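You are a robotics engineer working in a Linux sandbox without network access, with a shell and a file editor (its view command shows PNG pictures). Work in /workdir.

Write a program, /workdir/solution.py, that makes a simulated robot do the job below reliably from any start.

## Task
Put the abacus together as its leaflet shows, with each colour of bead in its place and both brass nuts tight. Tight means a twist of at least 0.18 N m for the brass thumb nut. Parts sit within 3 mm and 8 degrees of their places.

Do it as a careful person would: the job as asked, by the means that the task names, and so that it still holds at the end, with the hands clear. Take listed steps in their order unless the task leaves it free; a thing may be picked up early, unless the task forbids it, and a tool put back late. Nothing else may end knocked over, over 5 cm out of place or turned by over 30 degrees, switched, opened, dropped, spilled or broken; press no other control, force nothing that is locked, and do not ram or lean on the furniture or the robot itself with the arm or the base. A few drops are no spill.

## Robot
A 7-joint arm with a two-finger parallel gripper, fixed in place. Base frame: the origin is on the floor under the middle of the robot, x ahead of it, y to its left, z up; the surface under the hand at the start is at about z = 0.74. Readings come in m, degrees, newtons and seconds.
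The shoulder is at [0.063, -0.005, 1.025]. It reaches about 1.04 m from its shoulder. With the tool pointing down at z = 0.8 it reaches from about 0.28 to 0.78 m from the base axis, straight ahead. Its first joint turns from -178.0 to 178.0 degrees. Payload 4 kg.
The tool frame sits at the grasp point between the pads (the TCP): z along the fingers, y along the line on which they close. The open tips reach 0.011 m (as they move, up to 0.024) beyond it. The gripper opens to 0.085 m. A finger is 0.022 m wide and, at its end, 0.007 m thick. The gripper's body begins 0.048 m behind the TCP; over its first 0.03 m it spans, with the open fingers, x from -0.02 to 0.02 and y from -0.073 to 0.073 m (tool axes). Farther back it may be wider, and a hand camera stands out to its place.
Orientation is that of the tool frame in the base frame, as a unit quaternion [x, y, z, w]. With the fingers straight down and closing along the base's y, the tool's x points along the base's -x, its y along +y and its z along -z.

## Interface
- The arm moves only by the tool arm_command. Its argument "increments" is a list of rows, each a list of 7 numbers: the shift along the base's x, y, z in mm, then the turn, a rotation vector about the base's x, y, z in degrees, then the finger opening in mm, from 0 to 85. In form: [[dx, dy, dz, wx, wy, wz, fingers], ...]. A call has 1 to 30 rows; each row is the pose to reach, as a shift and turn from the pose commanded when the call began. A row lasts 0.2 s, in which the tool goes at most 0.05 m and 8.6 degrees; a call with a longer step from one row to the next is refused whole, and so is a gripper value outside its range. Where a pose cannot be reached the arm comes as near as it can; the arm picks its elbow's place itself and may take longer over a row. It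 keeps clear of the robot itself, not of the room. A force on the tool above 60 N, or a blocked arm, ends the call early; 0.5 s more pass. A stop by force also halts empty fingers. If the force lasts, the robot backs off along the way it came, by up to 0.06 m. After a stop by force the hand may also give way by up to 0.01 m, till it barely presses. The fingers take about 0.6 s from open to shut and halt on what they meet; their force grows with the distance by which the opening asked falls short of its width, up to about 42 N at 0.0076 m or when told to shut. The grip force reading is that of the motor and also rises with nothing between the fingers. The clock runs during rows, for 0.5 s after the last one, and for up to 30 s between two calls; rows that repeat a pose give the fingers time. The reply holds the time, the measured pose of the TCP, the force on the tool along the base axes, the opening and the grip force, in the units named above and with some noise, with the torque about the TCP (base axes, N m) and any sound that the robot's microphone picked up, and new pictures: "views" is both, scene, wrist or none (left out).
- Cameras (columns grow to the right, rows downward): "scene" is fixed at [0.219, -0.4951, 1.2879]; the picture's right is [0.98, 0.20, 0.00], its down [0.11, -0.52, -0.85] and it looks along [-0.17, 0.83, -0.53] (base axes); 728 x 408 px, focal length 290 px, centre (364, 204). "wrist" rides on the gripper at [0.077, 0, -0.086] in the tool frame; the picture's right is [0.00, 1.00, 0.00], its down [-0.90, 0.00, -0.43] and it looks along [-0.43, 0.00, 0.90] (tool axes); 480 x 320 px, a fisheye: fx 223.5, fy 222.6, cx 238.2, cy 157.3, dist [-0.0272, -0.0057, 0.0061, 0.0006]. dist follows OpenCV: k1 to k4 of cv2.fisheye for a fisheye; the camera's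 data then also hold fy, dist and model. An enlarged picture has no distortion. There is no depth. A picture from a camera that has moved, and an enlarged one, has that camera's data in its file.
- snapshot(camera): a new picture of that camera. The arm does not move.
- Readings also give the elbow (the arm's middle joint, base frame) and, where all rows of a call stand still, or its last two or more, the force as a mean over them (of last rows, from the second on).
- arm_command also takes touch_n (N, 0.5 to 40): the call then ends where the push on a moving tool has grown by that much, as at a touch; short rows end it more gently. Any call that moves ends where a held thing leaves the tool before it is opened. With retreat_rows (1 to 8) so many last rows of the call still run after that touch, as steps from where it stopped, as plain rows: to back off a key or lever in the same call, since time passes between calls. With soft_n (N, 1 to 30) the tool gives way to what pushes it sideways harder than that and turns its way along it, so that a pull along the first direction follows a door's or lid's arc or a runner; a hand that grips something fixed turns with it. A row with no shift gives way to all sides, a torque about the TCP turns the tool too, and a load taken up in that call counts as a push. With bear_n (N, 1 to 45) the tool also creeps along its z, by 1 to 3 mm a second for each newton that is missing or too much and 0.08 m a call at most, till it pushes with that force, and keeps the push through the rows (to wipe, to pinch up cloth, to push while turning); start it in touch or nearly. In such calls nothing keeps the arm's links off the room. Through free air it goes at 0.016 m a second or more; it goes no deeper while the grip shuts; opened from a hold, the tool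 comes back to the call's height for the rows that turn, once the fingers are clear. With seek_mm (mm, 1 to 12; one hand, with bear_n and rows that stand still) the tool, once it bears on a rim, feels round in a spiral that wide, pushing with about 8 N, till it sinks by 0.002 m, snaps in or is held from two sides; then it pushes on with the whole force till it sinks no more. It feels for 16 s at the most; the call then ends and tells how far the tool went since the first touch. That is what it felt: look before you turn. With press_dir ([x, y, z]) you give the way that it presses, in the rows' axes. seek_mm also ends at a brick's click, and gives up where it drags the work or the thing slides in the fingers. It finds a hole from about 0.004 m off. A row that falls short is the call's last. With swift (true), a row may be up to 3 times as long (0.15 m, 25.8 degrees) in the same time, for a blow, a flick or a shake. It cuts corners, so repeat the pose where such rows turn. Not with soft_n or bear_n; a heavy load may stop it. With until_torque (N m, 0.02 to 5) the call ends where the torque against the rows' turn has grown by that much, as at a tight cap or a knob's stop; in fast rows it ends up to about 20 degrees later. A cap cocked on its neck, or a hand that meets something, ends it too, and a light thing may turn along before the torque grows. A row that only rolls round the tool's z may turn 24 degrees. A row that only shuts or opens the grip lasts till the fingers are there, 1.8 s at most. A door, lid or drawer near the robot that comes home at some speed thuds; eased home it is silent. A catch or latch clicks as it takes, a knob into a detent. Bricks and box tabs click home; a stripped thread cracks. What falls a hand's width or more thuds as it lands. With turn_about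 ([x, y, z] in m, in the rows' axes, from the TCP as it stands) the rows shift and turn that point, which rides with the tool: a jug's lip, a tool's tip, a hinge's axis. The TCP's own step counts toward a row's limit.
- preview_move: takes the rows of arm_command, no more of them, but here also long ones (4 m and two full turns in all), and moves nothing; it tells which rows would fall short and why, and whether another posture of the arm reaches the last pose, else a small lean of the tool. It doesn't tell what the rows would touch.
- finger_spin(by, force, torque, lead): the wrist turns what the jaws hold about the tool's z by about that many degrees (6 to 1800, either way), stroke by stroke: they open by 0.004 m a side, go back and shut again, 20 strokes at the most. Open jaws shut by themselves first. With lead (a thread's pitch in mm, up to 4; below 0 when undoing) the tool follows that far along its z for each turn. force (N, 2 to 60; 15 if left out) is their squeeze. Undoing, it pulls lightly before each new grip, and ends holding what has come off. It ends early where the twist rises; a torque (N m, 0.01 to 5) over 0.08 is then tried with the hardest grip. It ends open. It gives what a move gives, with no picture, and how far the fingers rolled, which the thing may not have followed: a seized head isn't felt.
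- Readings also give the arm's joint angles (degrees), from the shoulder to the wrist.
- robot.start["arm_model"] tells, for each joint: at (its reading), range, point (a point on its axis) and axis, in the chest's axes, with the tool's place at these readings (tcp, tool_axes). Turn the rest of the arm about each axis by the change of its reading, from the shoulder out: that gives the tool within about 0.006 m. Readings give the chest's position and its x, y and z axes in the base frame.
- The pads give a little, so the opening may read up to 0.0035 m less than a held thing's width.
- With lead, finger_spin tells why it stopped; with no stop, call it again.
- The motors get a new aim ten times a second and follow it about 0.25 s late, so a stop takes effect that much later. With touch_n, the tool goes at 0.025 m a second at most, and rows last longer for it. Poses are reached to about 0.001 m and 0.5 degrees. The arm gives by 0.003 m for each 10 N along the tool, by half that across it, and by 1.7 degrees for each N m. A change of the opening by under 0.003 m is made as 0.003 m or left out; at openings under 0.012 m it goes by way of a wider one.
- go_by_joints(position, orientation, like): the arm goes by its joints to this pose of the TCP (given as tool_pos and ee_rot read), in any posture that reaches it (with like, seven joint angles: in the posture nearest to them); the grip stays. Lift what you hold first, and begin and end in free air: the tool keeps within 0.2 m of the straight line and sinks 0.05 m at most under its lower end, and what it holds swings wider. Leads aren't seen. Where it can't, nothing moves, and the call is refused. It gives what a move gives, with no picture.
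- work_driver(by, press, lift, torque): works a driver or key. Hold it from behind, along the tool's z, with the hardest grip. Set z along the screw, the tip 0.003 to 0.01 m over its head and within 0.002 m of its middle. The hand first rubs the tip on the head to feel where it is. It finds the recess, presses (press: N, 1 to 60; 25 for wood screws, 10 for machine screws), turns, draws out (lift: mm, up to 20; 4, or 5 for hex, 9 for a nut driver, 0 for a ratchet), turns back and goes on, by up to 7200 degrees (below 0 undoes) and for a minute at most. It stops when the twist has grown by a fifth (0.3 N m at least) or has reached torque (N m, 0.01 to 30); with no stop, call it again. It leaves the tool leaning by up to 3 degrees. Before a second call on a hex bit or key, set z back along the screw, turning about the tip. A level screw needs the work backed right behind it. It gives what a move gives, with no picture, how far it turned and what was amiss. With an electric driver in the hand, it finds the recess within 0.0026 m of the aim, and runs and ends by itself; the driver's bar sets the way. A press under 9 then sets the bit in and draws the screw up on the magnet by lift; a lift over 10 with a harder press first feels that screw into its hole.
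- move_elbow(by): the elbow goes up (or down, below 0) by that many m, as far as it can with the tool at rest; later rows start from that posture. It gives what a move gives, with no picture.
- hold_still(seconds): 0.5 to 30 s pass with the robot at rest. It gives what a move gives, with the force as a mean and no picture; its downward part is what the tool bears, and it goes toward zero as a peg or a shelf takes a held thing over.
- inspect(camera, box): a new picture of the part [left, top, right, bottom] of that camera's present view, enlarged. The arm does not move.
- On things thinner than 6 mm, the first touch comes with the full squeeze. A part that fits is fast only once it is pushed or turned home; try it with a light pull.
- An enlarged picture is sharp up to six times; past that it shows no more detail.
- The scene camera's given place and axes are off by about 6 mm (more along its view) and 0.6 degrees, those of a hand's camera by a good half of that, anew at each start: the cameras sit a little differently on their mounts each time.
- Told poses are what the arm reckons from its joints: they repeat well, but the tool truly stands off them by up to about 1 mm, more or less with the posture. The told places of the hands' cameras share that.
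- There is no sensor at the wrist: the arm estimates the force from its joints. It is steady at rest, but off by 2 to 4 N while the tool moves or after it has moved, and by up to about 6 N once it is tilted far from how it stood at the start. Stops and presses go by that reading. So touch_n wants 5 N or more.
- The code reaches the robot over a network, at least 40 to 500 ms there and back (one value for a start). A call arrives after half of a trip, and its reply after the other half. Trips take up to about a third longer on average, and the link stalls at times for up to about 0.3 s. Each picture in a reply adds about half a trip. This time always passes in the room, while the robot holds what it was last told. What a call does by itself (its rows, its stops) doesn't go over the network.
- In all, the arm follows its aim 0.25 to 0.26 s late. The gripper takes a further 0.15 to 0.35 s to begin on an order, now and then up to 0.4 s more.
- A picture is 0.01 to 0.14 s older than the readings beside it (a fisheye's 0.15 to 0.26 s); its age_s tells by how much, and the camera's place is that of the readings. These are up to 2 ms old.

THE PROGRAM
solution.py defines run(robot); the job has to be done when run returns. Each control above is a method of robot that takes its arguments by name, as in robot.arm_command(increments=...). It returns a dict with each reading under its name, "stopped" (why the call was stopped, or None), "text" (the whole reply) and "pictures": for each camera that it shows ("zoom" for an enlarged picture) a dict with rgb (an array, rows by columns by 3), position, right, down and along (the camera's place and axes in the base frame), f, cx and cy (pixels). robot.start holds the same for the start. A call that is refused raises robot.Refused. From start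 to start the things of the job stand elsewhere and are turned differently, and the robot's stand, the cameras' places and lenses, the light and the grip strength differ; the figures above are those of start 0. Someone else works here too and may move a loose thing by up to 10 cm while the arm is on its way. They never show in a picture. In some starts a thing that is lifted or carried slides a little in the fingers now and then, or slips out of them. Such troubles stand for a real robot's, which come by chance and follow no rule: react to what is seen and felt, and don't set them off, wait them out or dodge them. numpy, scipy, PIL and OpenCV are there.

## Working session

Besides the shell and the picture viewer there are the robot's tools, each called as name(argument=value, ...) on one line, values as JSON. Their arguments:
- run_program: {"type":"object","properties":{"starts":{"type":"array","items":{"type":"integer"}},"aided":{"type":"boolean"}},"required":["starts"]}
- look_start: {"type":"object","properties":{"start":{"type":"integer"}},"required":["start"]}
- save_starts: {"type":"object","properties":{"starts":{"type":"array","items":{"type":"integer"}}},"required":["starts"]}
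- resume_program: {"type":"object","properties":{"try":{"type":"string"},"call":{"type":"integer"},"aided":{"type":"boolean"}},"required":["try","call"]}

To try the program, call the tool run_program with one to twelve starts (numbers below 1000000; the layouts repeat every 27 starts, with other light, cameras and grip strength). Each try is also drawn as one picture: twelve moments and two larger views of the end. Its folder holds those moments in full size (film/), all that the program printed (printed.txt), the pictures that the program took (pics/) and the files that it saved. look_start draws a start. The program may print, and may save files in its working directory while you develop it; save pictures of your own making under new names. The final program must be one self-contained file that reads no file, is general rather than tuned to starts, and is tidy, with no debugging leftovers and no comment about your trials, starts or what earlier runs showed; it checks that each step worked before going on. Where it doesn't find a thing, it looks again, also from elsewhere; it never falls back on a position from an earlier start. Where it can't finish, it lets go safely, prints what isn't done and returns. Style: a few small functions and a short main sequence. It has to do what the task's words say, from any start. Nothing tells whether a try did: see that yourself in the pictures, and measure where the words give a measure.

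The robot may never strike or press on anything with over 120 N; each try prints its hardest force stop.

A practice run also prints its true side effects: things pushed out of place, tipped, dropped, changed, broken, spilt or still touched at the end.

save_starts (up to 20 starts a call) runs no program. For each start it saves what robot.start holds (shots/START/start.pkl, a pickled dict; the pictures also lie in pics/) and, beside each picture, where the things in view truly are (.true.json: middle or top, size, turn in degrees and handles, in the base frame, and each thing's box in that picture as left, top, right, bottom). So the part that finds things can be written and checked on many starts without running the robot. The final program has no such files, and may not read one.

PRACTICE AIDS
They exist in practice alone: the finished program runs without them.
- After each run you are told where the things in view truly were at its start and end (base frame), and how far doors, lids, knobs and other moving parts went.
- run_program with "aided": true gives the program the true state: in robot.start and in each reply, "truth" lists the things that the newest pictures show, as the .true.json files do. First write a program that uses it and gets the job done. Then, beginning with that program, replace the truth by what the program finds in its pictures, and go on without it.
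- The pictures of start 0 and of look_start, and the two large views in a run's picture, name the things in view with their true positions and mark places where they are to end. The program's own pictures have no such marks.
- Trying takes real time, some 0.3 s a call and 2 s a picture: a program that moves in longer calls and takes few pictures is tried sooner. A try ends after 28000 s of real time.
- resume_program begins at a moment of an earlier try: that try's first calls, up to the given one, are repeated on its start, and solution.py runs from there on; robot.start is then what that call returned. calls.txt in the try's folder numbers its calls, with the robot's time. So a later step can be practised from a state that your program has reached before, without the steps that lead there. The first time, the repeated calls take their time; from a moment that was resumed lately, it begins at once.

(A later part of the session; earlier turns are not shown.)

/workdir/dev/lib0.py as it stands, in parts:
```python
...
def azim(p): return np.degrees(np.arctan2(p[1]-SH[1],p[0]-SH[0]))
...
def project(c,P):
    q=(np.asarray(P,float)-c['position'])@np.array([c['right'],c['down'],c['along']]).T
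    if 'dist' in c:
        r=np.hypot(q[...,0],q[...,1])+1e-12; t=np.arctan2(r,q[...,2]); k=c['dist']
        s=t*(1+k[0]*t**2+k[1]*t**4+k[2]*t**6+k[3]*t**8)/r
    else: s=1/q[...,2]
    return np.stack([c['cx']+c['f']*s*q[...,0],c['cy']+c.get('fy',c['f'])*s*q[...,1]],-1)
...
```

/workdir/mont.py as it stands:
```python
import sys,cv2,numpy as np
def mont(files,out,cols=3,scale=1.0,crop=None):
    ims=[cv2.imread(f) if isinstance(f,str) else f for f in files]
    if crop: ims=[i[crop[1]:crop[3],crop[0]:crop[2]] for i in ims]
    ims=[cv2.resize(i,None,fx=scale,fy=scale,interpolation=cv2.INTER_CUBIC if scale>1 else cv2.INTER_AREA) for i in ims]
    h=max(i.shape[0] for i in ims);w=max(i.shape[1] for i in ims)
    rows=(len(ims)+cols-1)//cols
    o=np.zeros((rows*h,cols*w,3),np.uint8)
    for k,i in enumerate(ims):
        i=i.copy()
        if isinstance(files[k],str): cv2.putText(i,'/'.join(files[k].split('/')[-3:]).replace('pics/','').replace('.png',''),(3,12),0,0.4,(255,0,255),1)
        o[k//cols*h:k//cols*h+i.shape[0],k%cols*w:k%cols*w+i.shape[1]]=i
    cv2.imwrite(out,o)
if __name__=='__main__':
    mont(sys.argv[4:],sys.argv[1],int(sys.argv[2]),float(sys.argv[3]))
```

```bash
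cd /workdir && ls && ls runs dev && cat dev/lib0.py && cat dev/meas.py
```

```text
clean.sh
dev
mont.py
pics
runs
shots
show.py
solution.py
start0
tmp
dev:
lib0.py
m1.py
m2.py
m3.py
meas.py

runs:
003_start0
004_start0
005_start0
006_start14
007_start0
008_start0
import numpy as np, cv2, pickle, time
from scipy.spatial.transform import Rotation as Rot
SH=np.array([0.06,0.0,1.025])
DOWN=Rot.from_euler('x',180,degrees=True)
def wrap(a): return (a+180)%360-180
def azim(p): return np.degrees(np.arctan2(p[1]-SH[1],p[0]-SH[0]))
def orient(h,lean=(0,0)): return Rot.from_rotvec([lean[0],lean[1],0],degrees=True)*Rot.from_euler('z',h,degrees=True)*DOWN
def leaned(h,t,d=None):
    d=np.radians(h if d is None else d)
    return orient(h,(t*np.sin(d),-t*np.cos(d)))
def split(R):
    z=R.apply([0,0,1]); ax=np.cross([0,0,-1],z); n=np.linalg.norm(ax)
    v=ax/max(n,1e-9)*np.degrees(np.arctan2(n,-z[2]))
    x=(Rot.from_rotvec(-v,degrees=True)*R).apply([1,0,0])
    return np.degrees(np.arctan2(x[1],x[0])),v[:2]
def project(c,P):
    q=(np.asarray(P,float)-c['position'])@np.array([c['right'],c['down'],c['along']]).T
    if 'dist' in c:
        r=np.hypot(q[...,0],q[...,1])+1e-12; t=np.arctan2(r,q[...,2]); k=c['dist']
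        s=t*(1+k[0]*t**2+k[1]*t**4+k[2]*t**6+k[3]*t**8)/r
    else: s=1/q[...,2]
    return np.stack([c['cx']+c['f']*s*q[...,0],c['cy']+c.get('fy',c['f'])*s*q[...,1]],-1)
class Arm:
    def __init__(s,robot):
        s.r=robot; s.note(robot.start); s.grip=85; s.log=[]
        w=robot.start['pictures'].get('wrist') or robot.snapshot(camera='wrist')['pictures']['wrist']
        s.lens={k:w[k] for k in ('f','fy','cx','cy','dist')}
        s.mount={k:s.R.inv().apply(w[k]) for k in ('right','down','along')}
        s.eye=s.R.inv().apply(w['position']-s.p)
    def note(s,r):
        s.last=r; s.p=np.array(r['tool_pos']); s.R=Rot.from_quat(r['ee_rot']); s.q=r['joint angles']; return r
    def say(s,tag=''):
        r=s.last
        extra=[l for l in r['text'].split('\n') if l.split(':')[0] not in ('clock','tool_pos','ee_rot','force','wrist_torque','opening','gripper_force','joint angles','elbow','chest position','chest axes')]
        h,l=split(s.R)
        print(tag,r['clock'],r['tool_pos'],round(h,1),l.round(2),'F',r['force'],'T',r['wrist_torque'],'op',r['opening'],r['gripper_force'],r['joint angles'],r['stopped'],extra)
    def go(s,p,R=None,grip=None,step=0.04,hold=1,**kw):
        p=np.array(p,float); R=s.R if R is None else R
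        if grip is not None: s.grip=grip
        h0,l0=split(s.R); h1,l1=split(R); p0=s.p
        rel0=s.q[6]+wrap(h0-azim(p0)-s.q[6]); h0=azim(p0)+rel0; h1=azim(p)+wrap(h1-azim(p))
        n=int(max(1,np.ceil(np.linalg.norm(p-p0)/step),np.ceil(np.hypot(h1-h0,np.linalg.norm(l1-l0))/7)))
        ts=list(np.arange(1,n+1)/n)+[1]*hold
        for i in range(0,len(ts),24):
            rows=[[*map(float,(p0+(p-p0)*t-s.p)*1000),*map(float,(orient(h0+(h1-h0)*t,l0+(l1-l0)*t)*s.R.inv()).as_rotvec(degrees=True)),s.grip] for t in ts[i:i+24]]
            r=s.note(s.r.arm_command(increments=rows,**kw))
            if r['stopped']: break
        s.say('go err %s'%((s.p-p)*1000).round(1))
        return r
    def cam(s): return dict(s.lens,position=s.p+s.R.apply(s.eye),**{k:s.R.apply(v) for k,v in s.mount.items()})
    def keep(s,r,name,tag):
        c=dict(r['pictures'][name]); c.update(tag=tag,tool_pos=s.p,ee_rot=s.R.as_quat(),truth=r.get('truth'),opening=s.last['opening'],q=s.q); s.log.append(c); return c
    def snap(s,tag='',camera='wrist'): return s.keep(s.r.snapshot(camera=camera),camera,tag)
    def zoom(s,P,half,tag='',camera='wrist'):
        c=s.cam() if camera=='wrist' else s.scene
        u,v=project(c,P); h=c['f']*half/np.linalg.norm(np.array(P)-c['position'])
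        W,H=(480,320) if camera=='wrist' else (728,408)
        box=[int(max(0,u-h)),int(max(0,v-h)),int(min(W,u+h)),int(min(H,v+h))]
        try: return s.keep(s.r.inspect(camera=camera,box=box),'zoom',tag)
        except s.r.Refused as e: print('refused',box,e)
    def save(s): pickle.dump(s.log,open('log.pkl','wb'))
    def rows(s,rows,tag='rows',**kw):
        r=s.note(s.r.arm_command(increments=[[*map(float,x),s.grip] for x in rows],**kw)); s.say(tag); return r
    def shift(s,d,step=2,hold=0,**kw):
        d=np.array(d,float); n=int(min(28,max(1,np.ceil(np.linalg.norm(d)/step))))
        return s.rows([[*(d*min(1,(i+1)/n)),0,0,0] for i in range(n+hold)],'shift',**kw)
    def settle(s,p,R):
        for i in range(8):
            e=np.r_[(p-s.p)*1000,(R*s.R.inv()).as_rotvec(degrees=True)]
            print('   settle',e.round(2))
            if i and np.linalg.norm(e[:2])<.35 and np.linalg.norm(e[3:])<.15: break
            e[:3]*=.6
            s.note(s.r.arm_command(increments=[[*map(float,x),s.grip] for x in (e+[0,0,4,0,0,5],e,e)]))
import numpy as np, cv2, pickle, sys
from scipy.spatial.transform import Rotation as Rot
from scipy.optimize import least_squares
sys.path.insert(0,'/workdir')
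from mont import mont
def T(p=(0,0,0),r=(0,0,0)):
    M=np.eye(4); M[:3,:3]=Rot.from_rotvec(r,degrees=True).as_matrix(); M[:3,3]=p; return M
def ap(M,P): return np.asarray(P,float)@M[:3,:3].T+M[:3,3]
inv=np.linalg.inv
class V:
    def __init__(s,c):
        s.c=c; s.rgb=cv2.GaussianBlur(c['rgb'].astype(np.float32),(0,0),0.8)
        s.T=np.eye(4); s.T[:3,:3]=Rot.from_matrix(np.array([c['right'],c['down'],c['along']]).T).as_matrix(); s.T[:3,3]=np.array(c['position'])*1000
    def px(s,q,half=0.5):
        c=s.c
        return q[:,:2]/q[:,2:]*c['f']+[c['cx']-half,c['cy']-half]
def line(a,b,n):
    a,b=np.array(a,float),np.array(b,float); t=(np.arange(n)[:,None]+.5)/n
    return np.hstack([a+(b-a)*t,np.tile((b-a)/np.linalg.norm(b-a),(n,1))])
def arc(x,z,r,a0,a1,n):
    a=a0+(a1-a0)*(np.arange(n)+.5)/n
    return np.c_[x+r*np.cos(a),r*np.sin(a),0*a+z,-np.sin(a),np.cos(a),0*a]
def cyl(e,x,r,z0,z1,n):
    a=np.arctan2(e[1],e[0]-x); d=np.arccos(min(1,r/np.hypot(e[1],e[0]-x)))
    return np.vstack([line((x+r*np.cos(b),r*np.sin(b),z0),(x+r*np.cos(b),r*np.sin(b),z1),n) for b in (a-d,a+d)])
def far(e,x,z,r,n,w=1.3):
    a=np.arctan2(e[1],e[0]-x)+np.pi; return arc(x,z,r,a-w,a+w,n)
def near(e,x,z,r,n,w=1.3):
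    a=np.arctan2(e[1],e[0]-x); return arc(x,z,r,a-w,a+w,n)
def rect(x,l,w,z,n,m):
    return np.vstack([line((x-l,s*w,z),(x+l,s*w,z),n) for s in(-1,1)]+[line((x+s*l,-w,z),(x+s*l,w,z),m) for s in(-1,1)])
def search(v,uv,nrm,reach):
    s=np.arange(-reach-1,reach+1.01,.5); tan=nrm[:,::-1]*[1,-1]
    prof=0
    for k in (-2,-1,0,1,2):
        g=(uv[:,None]+k*tan[:,None]+s[None,:,None]*nrm[:,None]).astype(np.float32)
        prof=prof+cv2.remap(v.rgb,g[...,0],g[...,1],cv2.INTER_CUBIC,borderMode=cv2.BORDER_REPLICATE)/5
    m=np.linalg.norm(prof[:,2:]-prof[:,:-2],axis=2); s=s[1:-1]
    pk=(m[:,1:-1]>=m[:,2:])&(m[:,1:-1]>m[:,:-2])
    sc=m[:,1:-1]*pk*np.exp(-(s[1:-1]/reach)**2); i=sc.argmax(1)+1; k=np.arange(len(uv))
    a,b,c=m[k,i-1],m[k,i],m[k,i+1]
    off=s[i]+.25*np.clip((a-c)/np.minimum(a-2*b+c,-1e-6),-1,1)
    ok=(sc.max(1)>0)&(uv>4).all(1)&(uv<475).all(1)
    return off,np.clip((b-2)/6,0,1)*ok
def fit(views,model,P,sig,reaches,draw=None):
    """model(P,i)->(edges, part->cam)"""
    keys=[k for k in sig]; P0=dict(P); P=dict(P)
    for reach in reaches:
        obs=[]
        for i,v in enumerate(views):
            E,M=model(P,i); uv=v.px(ap(M,E[:,:3]),P.get('half',.5)); d=v.px(ap(M,E[:,:3]+.01*E[:,3:]),P.get('half',.5))-uv
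            n=d[:,::-1]*[1,-1]/np.linalg.norm(d,axis=1)[:,None]
            off,w=search(v,uv,n,max(2,round(reach*v.c['f']/400))); obs.append((uv+off[:,None]*n,n,w))
        def res(x):
            Q=dict(P); Q.update({k:P0[k]+sig[k]*xx for k,xx in zip(keys,x)}); out=[x]
            for i,v in enumerate(views):
                E,M=model(Q,i); r=((v.px(ap(M,E[:,:3]),Q.get('half',.5))-obs[i][0])*obs[i][1]).sum(1)
                c=max(.5,reach/4*v.c['f']/400); out.append(obs[i][2]*np.sign(r)*np.sqrt(np.log1p((r/c)**2)))
            return np.concatenate(out)
        x=least_squares(res,[(P[k]-P0[k])/sig[k] for k in keys],max_nfev=8).x
        P.update({k:P0[k]+sig[k]*xx for k,xx in zip(keys,x)})
    ims=[]
    for i,v in enumerate(views):
        E,M=model(P,i); uv=v.px(ap(M,E[:,:3]),P.get('half',.5)); r=((uv-obs[i][0])*obs[i][1]).sum(1); w=obs[i][2]>0
        print(i,int(w.sum()),np.round(np.median(abs(r[w])),2),end=' | ')
        im=cv2.resize(v.c['rgb'][...,::-1],None,fx=2,fy=2)
        for p,rr,ww in zip(uv,r,w):
            if abs(p).max()<2000: cv2.circle(im,tuple(np.round(p*2+.5).astype(int)),1,(255,0,255) if ww and abs(rr)<1 else (255,255,0),-1)
        ims.append(im)
    print()
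    return P,ims
```

View /workdir/start0/pics/000_scene.png

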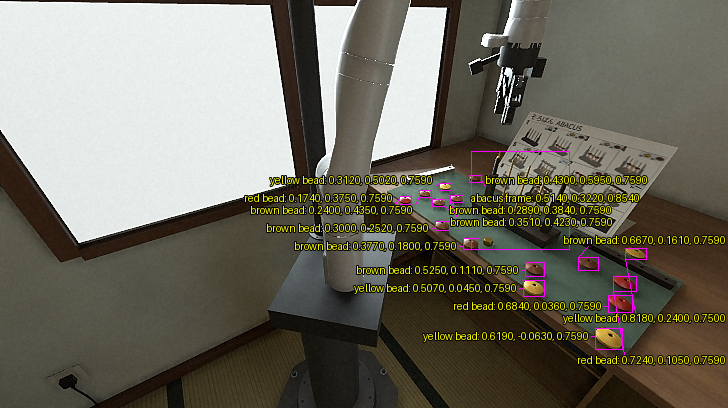

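View /workdir/start0/pics/000_wrist.png

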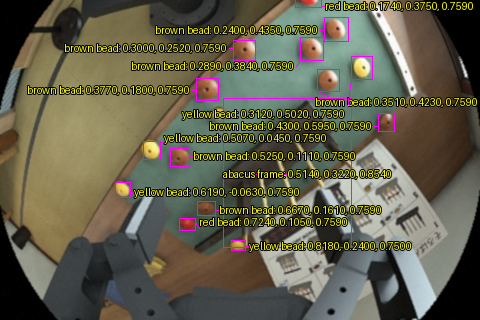

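```bash
cd /workdir && cat show.py mont.py clean.sh; cat dev/m2.py dev/m3.py; python3 -c "
import pickle
for r in ('004_start0','005_start0','006_start14','007_start0'):
    try:
        L=pickle.load(open(f'runs/{r}/log.pkl','rb')); print(r,[c['tag'] for c in L])
    except Exception as e: print(r,e)
d=pickle.load(open('shots/0/start.pkl','rb')); print(d.keys()); print(d['arm_model']); print({k:v for k,v in d['pictures']['wrist'].items() if k!='rgb'})
"
```

```text
import sys,pickle,cv2,numpy as np
from mont import mont
L=pickle.load(open(sys.argv[1]+'/log.pkl','rb'))
cols,scale=int(sys.argv[2]),float(sys.argv[3]); tags=sys.argv[4:]
ims=[]
for i,c in enumerate(L):
    t=c['tag']+('_f' if 'dist' in c else '')
    if t in tags or str(i) in tags:
        im=np.ascontiguousarray(c['rgb'][...,::-1]); cv2.putText(im,f"{i} {t} f{c['f']:.0f}",(3,14),0,0.5,(255,0,255),1); ims.append(im)
mont(ims,'tmp/a.png',cols,scale)
import sys,cv2,numpy as np
def mont(files,out,cols=3,scale=1.0,crop=None):
    ims=[cv2.imread(f) if isinstance(f,str) else f for f in files]
    if crop: ims=[i[crop[1]:crop[3],crop[0]:crop[2]] for i in ims]
    ims=[cv2.resize(i,None,fx=scale,fy=scale,interpolation=cv2.INTER_CUBIC if scale>1 else cv2.INTER_AREA) for i in ims]
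    h=max(i.shape[0] for i in ims);w=max(i.shape[1] for i in ims)
    rows=(len(ims)+cols-1)//cols
    o=np.zeros((rows*h,cols*w,3),np.uint8)
    for k,i in enumerate(ims):
        i=i.copy()
        if isinstance(files[k],str): cv2.putText(i,'/'.join(files[k].split('/')[-3:]).replace('pics/','').replace('.png',''),(3,12),0,0.4,(255,0,255),1)
        o[k//cols*h:k//cols*h+i.shape[0],k%cols*w:k%cols*w+i.shape[1]]=i
    cv2.imwrite(out,o)
if __name__=='__main__':
    mont(sys.argv[4:],sys.argv[1],int(sys.argv[2]),float(sys.argv[3]))
sed -E -e 's/"joints allow[^]]*\]",?//' -e 's/the force on the tool changed[^"[]*//g' -e 's/\[(-?[0-9.]+, ){6}-?[0-9.]+\]//' -e "s/'mean force[^]]*\]',?//" -e 's/ +/ /g' -e 's/None \[ ?\]//' -e 's/\[ "stopped in row [0-9]+: "\]//' $1
from meas import *
L=pickle.load(open('/workdir/runs/004_start0/log.pkl','rb'))
def boxsil(e,x,l,w,z0,z1,n,m):
    return np.vstack([line((x-l+2,s*w,z),(x+l-2,s*w,z),n) for s in(-1,1) for z in [z0 if s*e[1]>w else z1]]+[line((x+s*l,-w+2,z),(x+s*l,w-2,z),m) for s in(-1,1) for z in [z0 if s*(e[0]-x)>l else z1]])
def frame(P,e):
    o=[boxsil(e,0,P['bl'],P['bw'],P['b0'],P['bh'],30,10)]
    for x in (-P['pitch'],0,P['pitch']): o+=[cyl(e,x,P['rr'],30,190,25),far(e,x,P['rt'],P['rtr'],6,1.0),near(e,x,P['bh2'],P['rr'],4,1.0)]
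    for x in (-P['px'],P['px']):
        o+=[rect(x,P['sq'],P['sq2'],P['sh'],5,5),cyl(e,x,P['pr'],135,180,10),cyl(e,x,P['sr'],188,207,8),far(e,x,P['st'],P['str'],8,1.0),far(e,x,P['pt'],P['pr'],10,1.5),near(e,x,P['pt2'],3,5,1.0)]
    return np.vstack(o)
P=dict(x=513.6,y=322.1,z=749,yaw=-45,bl=125,bw=42.5,b0=1,bh=25,bh2=26,pitch=50,rr=3,rt=198,rtr=1.3,px=98,sq=10,sq2=11,sh=130,pr=6,sr=3,st=209,str=2.2,pt=182,pt2=183,half=.5,c0=-1.8,c1=1,c2=0,c3=-.3,c4=.2,c5=-.2)
def cam(P,i):
    g=grp[i]
    return inv(T([P.get(f'v{g}{k}',0) for k in range(3)])@views[i].T@T([P['c0'],P['c1'],P['c2']],[P['c3'],P['c4'],P['c5']])@T(r=[P.get(f'v{g}{k}',0) for k in range(3,6)]))
def model(P,i):
    M=cam(P,i)@T([P['x'],P['y'],P['z']],[0,0,P['yaw']])
    return frame(P,inv(M)[:3,3]),M
pr=lambda P:print({k:round(float(v),2) for k,v in P.items()})
views=[V(c) for c in L if c['tag']=='frame' and 'dist' not in c]; grp=list(range(7))
sig=dict(x=5,y=5,yaw=2,c0=4,c1=4,c2=4,c3=.5,c4=.5,c5=.5)
sig.update({k:3 for k in 'b0 bh bh2 rt st sh pt pt2'.split()})
P,ims=fit(views,model,P,sig,[10,8,5,3]); pr(P)
sig.update({k:1 for k in 'bl bw pitch rr sq sq2 pr sr'.split()}); sig.update(rtr=.3,str=.3,half=.5)
views=[V(c) for c in L if c['tag'].startswith('frame') and 'dist' not in c]; grp=[i//3 for i in range(21)]
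views+=[V(L[i]) for i in (32,33,36)]; grp+=[7]*3
for g in range(8):
    for k in range(6): P[f'v{g}{k}']=0; sig[f'v{g}{k}']=.1 if k<3 else .015
P,ims=fit(views,model,P,sig,[4,3,2,1]); pr(P)
pickle.dump(P,open('/workdir/tmp/P.pkl','wb'))
C={k:P[k] for k in 'c0 c1 c2 c3 c4 c5 half'.split()}
out=[ims[i] for i in (23,19)]
def part(fun,idx,P0,sig,reaches):
    global views,grp
    views=[V(L[i]) for i in idx]; grp=[9]*9
    def model(P,i):
        M=cam(P,i)@T([P['x'],P['y'],P['z']],[0,0,P.get('yaw',0)]); return fun(P,inv(M)[:3,3]),M
    P,ims=fit(views,model,dict(P0,**C),{k:sig[k] for k in sig if k in('x','y','yaw')},reaches[:2])
    P,ims=fit(views,model,P,sig,reaches[2:]); pr({k:P[k] for k in P0}); out.append(ims[0])
def at(i,u,v,z):
    w=V(L[i]); M=w.T@T([C['c0'],C['c1'],C['c2']],[C['c3'],C['c4'],C['c5']]); d=M[:3,:3]@[(u-w.c['cx'])/w.c['f'],(v-w.c['cy'])/w.c['f'],1]; return M[:3,3]+d*(z-M[2,3])/d[2]
p=at(38,342,269,768)
part(lambda P,e:np.vstack([far(e,0,P['h'],P['r'],30,1.5),near(e,0,-P['h'],P['r'],30,1.5),arc(0,P['hz'],P['hr'],0,6.28,20)]),(38,40,42),dict(x=p[0],y=p[1],z=759,h=2,r=21,hz=9,hr=3.4),dict(x=5,y=5,z=3,h=1,r=1,hz=2,hr=1),[8,4,2,1,1])
p=at(38,92,234,765)
part(lambda P,e:np.vstack([far(e,0,P['h1'],P['r'],30,1.5),near(e,0,P['h0'],P['r'],30,1.5),arc(0,P['hz'],P['hr'],0,6.28,40)]),(38,40,42),dict(x=p[0],y=p[1],z=749,h0=2,h1=14,r=13,hz=16,hr=11),dict(x=5,y=5,h0=3,h1=3,r=1,hz=3,hr=1),[8,4,3,2,1])
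for idx,a,b,er in (((44,46,48),(100,305),(346,223),6.6),((50,52),(153,290),(410,290),3.5)):
    a=at(idx[0],*a,765);b=at(idx[0],*b,765);p=(a+b)/2
    part(lambda P,e:np.vstack([boxsil(e,0,P['l'],P['w'],P['z0'],P['h'],30,5)]+[arc(x*P['pitch'],P['h'],P['hr'],0,6.28,12) for x in(-1,0,1)]+[arc(x*P['px'],P['h'],P['er'],0,6.28,12) for x in(-1,1)]),idx,
     dict(x=p[0],y=p[1],z=749,yaw=np.degrees(np.arctan2(*(b-a)[1::-1])),l=116,w=12,z0=0,h=16,pitch=50,px=98,hr=3.5,er=er),dict(x=5,y=5,yaw=3,l=2,w=2,z0=2,h=4,pitch=2,px=2,hr=1,er=1),[8,4,3,2,2])
mont(out,'/workdir/tmp/a.png',3,0.6)
from meas import *
L=pickle.load(open('/workdir/runs/004_start0/log.pkl','rb')); L5=pickle.load(open('/workdir/runs/005_start0/log.pkl','rb'))
def boxsil(e,x,l,w,z0,z1,n,m):
    return np.vstack([line((x-l+4,s*w,z),(x+l-4,s*w,z),n) for s in(-1,1) for z in [z0 if s*e[1]>w else z1]]+[line((x+s*l,-w+4,z),(x+s*l,w-4,z),m) for s in(-1,1) for z in [z0 if s*(e[0]-x)>l else z1]])
def post(e,x,l,w):
    c=np.array([(x+a*l,b*w) for a in(-1,1) for b in (-1,1)]); d=c-e[:2]; m=np.array([x,0])-e[:2]
    a=np.arctan2(m[0]*d[:,1]-m[1]*d[:,0],d@m)
    return np.vstack([line((*c[i],70),(*c[i],128),8) for i in (a.argmin(),a.argmax())])
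def frame(P,e):
    o=[boxsil(e,0,P['bl'],P['bw'],P['b0'],P['bh'],20,10)]
    for x in (-P['pitch'],0,P['pitch']): o+=[cyl(e,x,P['rr'],36,190,15),far(e,x,P['rt'],P['rtr'],4,.8)+[0,0,0 if np.hypot(e[0]-x,e[1])>.6*(e[2]-200) else 900,0,0,0],near(e,x,P['bh2'],P['rr'],4,1.0)]
    for x in (-P['px'],P['px']):
        o+=[rect(x,P['sq'],P['sq2'],P['sh'],3,3),post(e,x,P['sq'],P['sq2']),cyl(e,x,P['pr'],135,183,10),cyl(e,x,P['sr'],190,207,8),far(e,x,P['st'],P['str'],8,1.0),near(e,x,P['pt2'],3,5,1.0)]
    return np.vstack(o)
P=dict(x=513.6,y=322.1,z=748.5,yaw=-44.85,bl=124,bw=42,b0=3,bh=30.5,bh2=32,pitch=50,rr=3,rt=201.5,rtr=1.3,px=98,sq=10,sq2=11,sh=132,pr=6,sr=3,st=210,str=2.2,pt2=188,half=.5,c0=-1.8,c1=0,c2=0,c3=-.27,c4=.22,c5=-.24)
def cam(P,i):
    return inv(views[i].T@T([P['c0'],P['c1'],P['c2']],[P['c3'],P['c4'],P['c5']]))
def model(P,i):
    M=cam(P,i)@T([P['x'],P['y'],P['z']],[0,0,P['yaw']])
    return frame(P,inv(M)[:3,3]),M
pr=lambda P:print({k:round(float(v),2) for k,v in P.items()})
views=[V(c) for c in L+L5 if c['tag'].startswith('frame') and 'dist' not in c]+[V(L[i]) for i in (32,33,36)]
sig=dict(x=5,y=5,yaw=2,c0=4,c1=4,c2=4,c3=.5,c4=.5,c5=.5)
P,ims=fit(views,model,P,sig,[4]); pr(P)
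sig.update({k:2 for k in 'b0 bh bh2 rt st sh pt2 bl bw pitch px rr sq sq2 pr sr'.split()}); sig.update(half=.5,rtr=.3,str=.3)
P,ims=fit(views,model,P,sig,[3,2,1]); pr(P)
mont([ims[i] for i in (21,23,26,28)],'/workdir/tmp/a.png',2,0.7)
004_start0 ['gripper', 'frame', 'frame', 'frameR', 'frameL', 'frame', 'frame', 'frameR', 'frameL', 'frame', 'frame', 'frameR', 'frameL', 'gripper', 'frame', 'frame', 'frameR', 'frameL', 'gripper', 'frame', 'frame', 'frameR', 'frameL', 'frame', 'frame', 'frameR', 'frameL', 'frame', 'frame', 'frameR', 'frameL', 'leaflet', 'leaflet', 'leaflet', 'leaflet', 'leaflet', 'leaflet', 'nut', 'nut', 'nut', 'nut', 'nut', 'nut', 'beam', 'beam', 'beam', 'beam', 'beam', 'beam', 'bar', 'bar', 'bar', 'bar']
005_start0 ['frame', 'frameR', 'frameL', 'frame', 'frameR', 'frameL', 'frame', 'frameR', 'frameL', 'frame', 'frameR', 'frameL', 'fingers', 'fingers', 'fingers', 'fingers', 'fingers', 'pre', 'hand', 'both', 'hand', 'side', 'after', 'pre', 'hand', 'both', 'hand', 'side', 'after', 'pre', 'hand', 'both', 'hand', 'side', 'after', 'pre', 'hand', 'both', 'hand', 'side', 'after', 'pre', 'hand', 'both', 'hand', 'side', 'after', 'side']
006_start14 [Errno 2] No such file or directory: 'runs/006_start14/log.pkl'
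007_start0 ['pre', 'hand', 'hand', 'in', 'side', 'after', 'pre', 'hand', 'hand', 'in', 'side', 'after', 'pre', 'hand', 'hand', 'side', 'side', 'side', 'side', 'after']
dict_keys(['stopped', 'text', 'clock', 'tool_pos', 'ee_rot', 'force', 'wrist_torque', 'opening', 'gripper_force', 'joint angles', 'elbow', 'chest position', 'chest axes', 'pictures', 'arm_model'])
{'at': [28.66, 13.56, -9.52, 79.86, 2.22, 86.7, 141.97], 'range': [[-175.0, 175.0], [-126.0, 126.0], [-175.0, 175.0], [2.0, 145.0], [-175.0, 175.0], [-117.0, 117.0], [-175.0, 175.0]], 'point': [[0.06, 0.0, -0.1284], [0.0626, -0.0047, 0.0], [0.1089, 0.0133, 0.2045], [0.1483, 0.042, 0.4093], [0.3083, 0.1753, 0.3978], [0.3915, 0.2406, 0.3918], [0.3915, 0.2409, 0.2243]], 'axis': [[0.0, 0.0, 1.0], [-0.4796, 0.8775, 0.0], [-0.2057, -0.1124, -0.9721], [-0.614, 0.7884, 0.0388], [-0.7864, -0.6152, 0.0564], [-0.6162, 0.7876, 0.0001], [-0.0009, -0.0009, 1.0]], 'slides': [False, False, False, False, False, False, False], 'tcp': [0.3916, 0.241, 0.0823], 'tool_axes': [[-1.0, -0.0001, -0.0009], [-0.0001, 1.0, 0.0009], [0.0009, 0.0009, -1.0]]}
{'position': array([0.3157, 0.2417, 1.1933]), 'right': array([9.e-04, 1.e+00, 7.e-04]), 'down': array([ 0.9027, -0.001 ,  0.4302]), 'along': array([ 4.302e-01,  2.000e-04, -9.027e-01]), 'f': 223.5, 'cx': 238.2, 'cy': 157.3, 'fy': 222.6, 'dist': array([-0.0272, -0.0057,  0.0061,  0.0006]), 'model': 'fisheye', 'age_s': 0.228}
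```

```bash
cd /workdir && python3 show.py runs/005_start0 4 0.8 12 13 14 15 17 18 19 20 && cp tmp/a.png tmp/b.png && python3 show.py runs/007_start0 4 0.8 0 1 2 7 8 12 13 14
```

```text
(no output)
```

View /workdir/tmp/b.png

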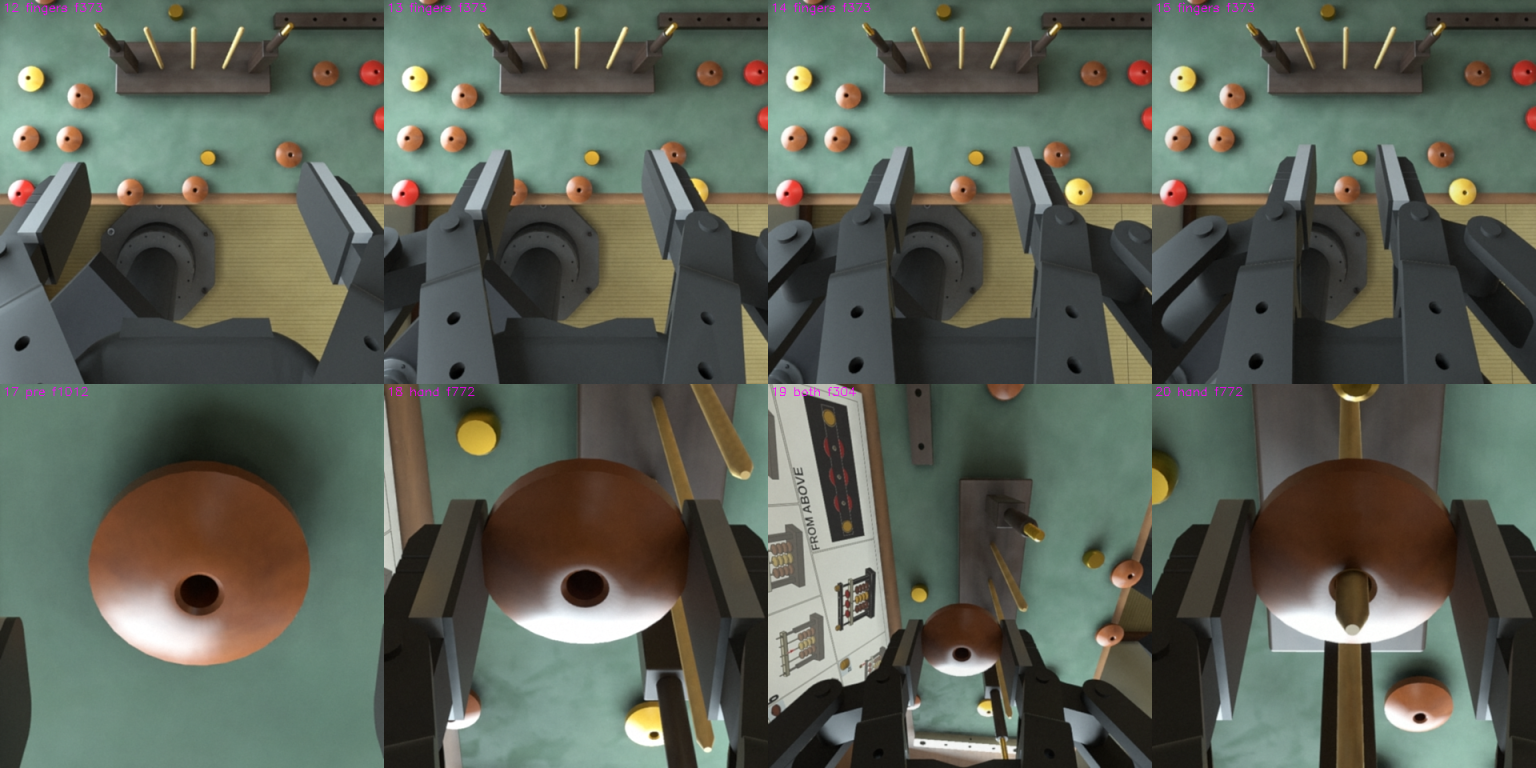

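View /workdir/tmp/a.png

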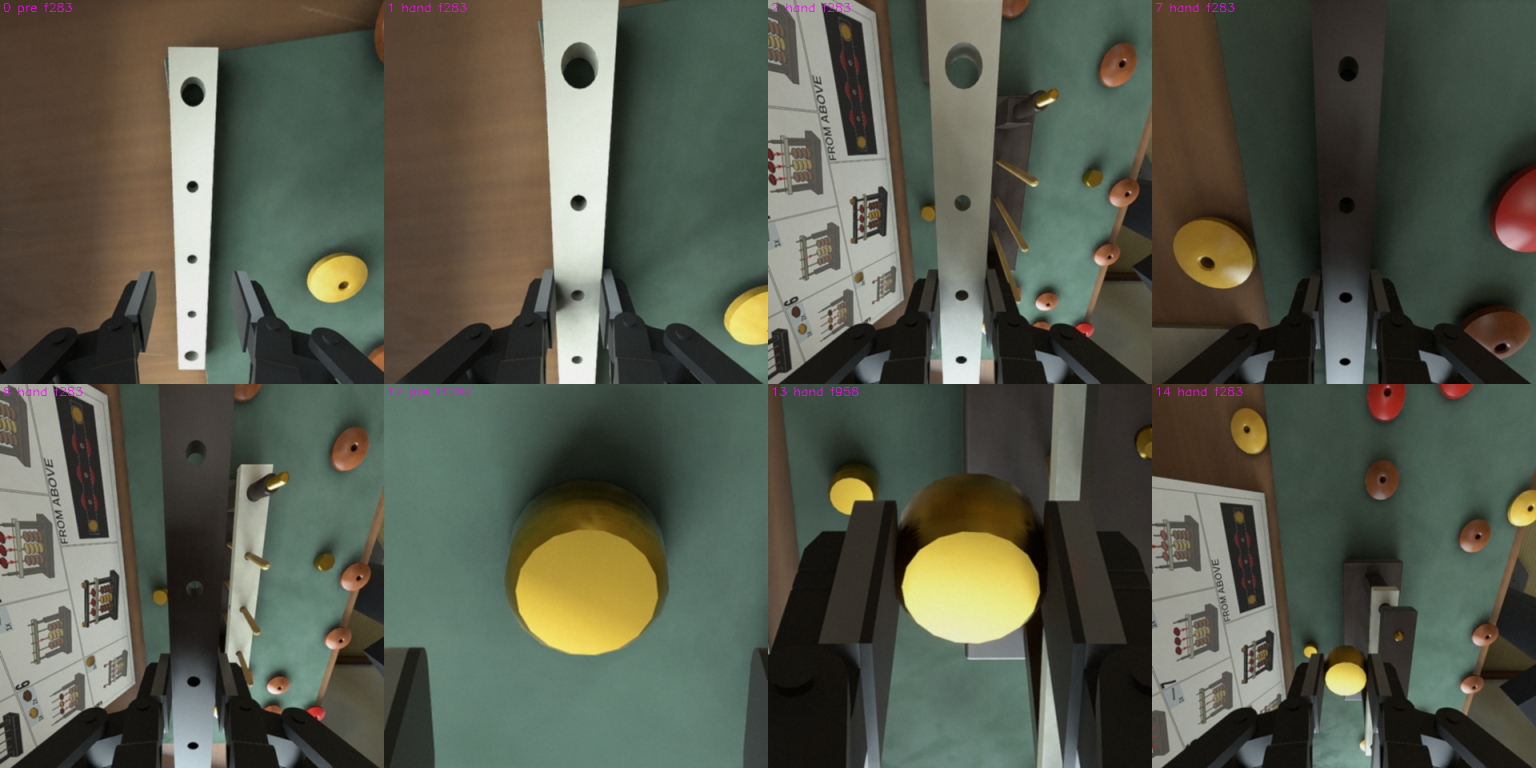

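```bash
cd /workdir && cat > dev/t1.py <<'E'
import pickle,numpy as np,cv2,sys
sys.path.insert(0,'/workdir')
from mont import mont
exec(open('/workdir/dev/lib0.py').read())
ims=[]
for s in range(27):
    d=pickle.load(open(f'/workdir/shots/{s}/start.pkl','rb')); c=d['pictures']['wrist']; p=np.array(d['tool_pos'])
    X,Y=np.meshgrid(np.arange(-.2,1.1,.004),np.arange(-.4,.9,.004))
    uv=project(c,np.dstack([X,Y,X*0+.7485])).astype(np.float32)
    top=cv2.remap(c['rgb'],uv[...,0],uv[...,1],cv2.INTER_LINEAR)
    t=cv2.GaussianBlur(top.astype(np.float32),(0,0),1)
    m=((t[...,1]>1.1*t[...,0]+2)&(t[...,1]>.85*t[...,2])).astype(np.uint8)
    m=cv2.morphologyEx(m,cv2.MORPH_OPEN,np.ones((3,3)))
    n,lab,st,_=cv2.connectedComponentsWithStats(cv2.dilate(m,np.ones((9,9))))
    k=1+st[1:,4].argmax(); pts=np.argwhere((lab==k)&(m>0))[:,::-1].astype(np.float32)
    r=cv2.minAreaRect(pts)
    print(s,p,round(azim(p)),np.round(np.array(r[0])*4+[-200,-400]),np.round(np.array(r[1])*4),round(r[2],1))
    im=np.ascontiguousarray(top[...,::-1]); cv2.polylines(im,[cv2.boxPoints(r).astype(int)],True,(255,0,255)); ims.append(im[::-1])
mont(ims,'/workdir/tmp/a.png',7,.7)
E
OMP_NUM_THREADS=1 python3 dev/t1.py
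```

```text
0 [0.3918 0.241  1.1072] 36 [483. 299.] [331. 747.] 45.0
1 [0.1568 0.4328 1.0341] 77 [646. 248.] [1296.  900.] 90.0
2 [0.142  0.4166 1.0995] 79 [411. 377.] [322. 421.] 45.0
3 [0.26   0.3796 1.0704] 62 [532. 324.] [342. 768.] 44.4
4 [0.1229 0.3555 1.1195] 80 [575. 273.] [317. 704.] 45.0
5 [0.4491 0.0959 1.086 ] 14 [518. 332.] [331. 750.] 45.0
6 [0.4171 0.317  1.1046] 42 [551. 107.] [105.  46.] 4.8
7 [ 0.4484 -0.1039  1.1177] -15 [495. 224.] [323. 742.] 45.2
8 [0.0944 0.3643 1.1184] 85 [496. 365.] [336. 453.] 43.8
9 [0.3361 0.3132 1.0437] 49 [550. 234.] [322. 713.] 45.0
10 [0.2807 0.3641 1.0409] 59 [622. 248.] [ 948. 1296.] -0.0
11 [ 0.4319 -0.1574  1.0848] -23 [557. 151.] [323. 740.] 45.5
12 [ 0.5391 -0.0755  1.028 ] -9 [659. 118.] [319. 431.] 46.2
13 [0.3258 0.3399 1.0847] 52 [514. 266.] [328. 741.] 45.0
14 [ 0.4589 -0.0097  1.1002] -1 [593. 258.] [331. 752.] 45.5
15 [0.2395 0.3922 1.0757] 65 [482. 292.] [325. 727.] 45.0
16 [0.2723 0.2594 1.114 ] 51 [527. 335.] [329. 747.] 44.7
17 [0.4049 0.1751 1.0443] 27 [492. 362.] [325. 740.] 45.6
18 [0.3107 0.3396 1.0586] 54 [590. 196.] [325. 721.] 45.0
19 [ 0.4589 -0.0226  1.0572] -3 [497. 294.] [339. 730.] 44.3
20 [0.4499 0.0944 1.0661] 14 [561. 225.] [337. 747.] 45.0
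21 [ 0.4596 -0.0139  1.0858] -2 [695. 498.] [941. 781.] 42.3
22 [0.1322 0.4406 1.076 ] 81 [485. 301.] [337. 741.] 45.0
23 [ 0.4365 -0.049   1.105 ] -7 [500. 236.] [266. 741.] 45.0
24 [ 0.4596 -0.0142  1.1022] -2 [520. 190.] [327. 739.] 45.5
25 [0.4561 0.0609 1.0223] 9 [478. 309.] [335. 701.] 45.7
26 [0.2701 0.372  1.0289] 61 [538. 252.] [331. 682.] 45.0
```

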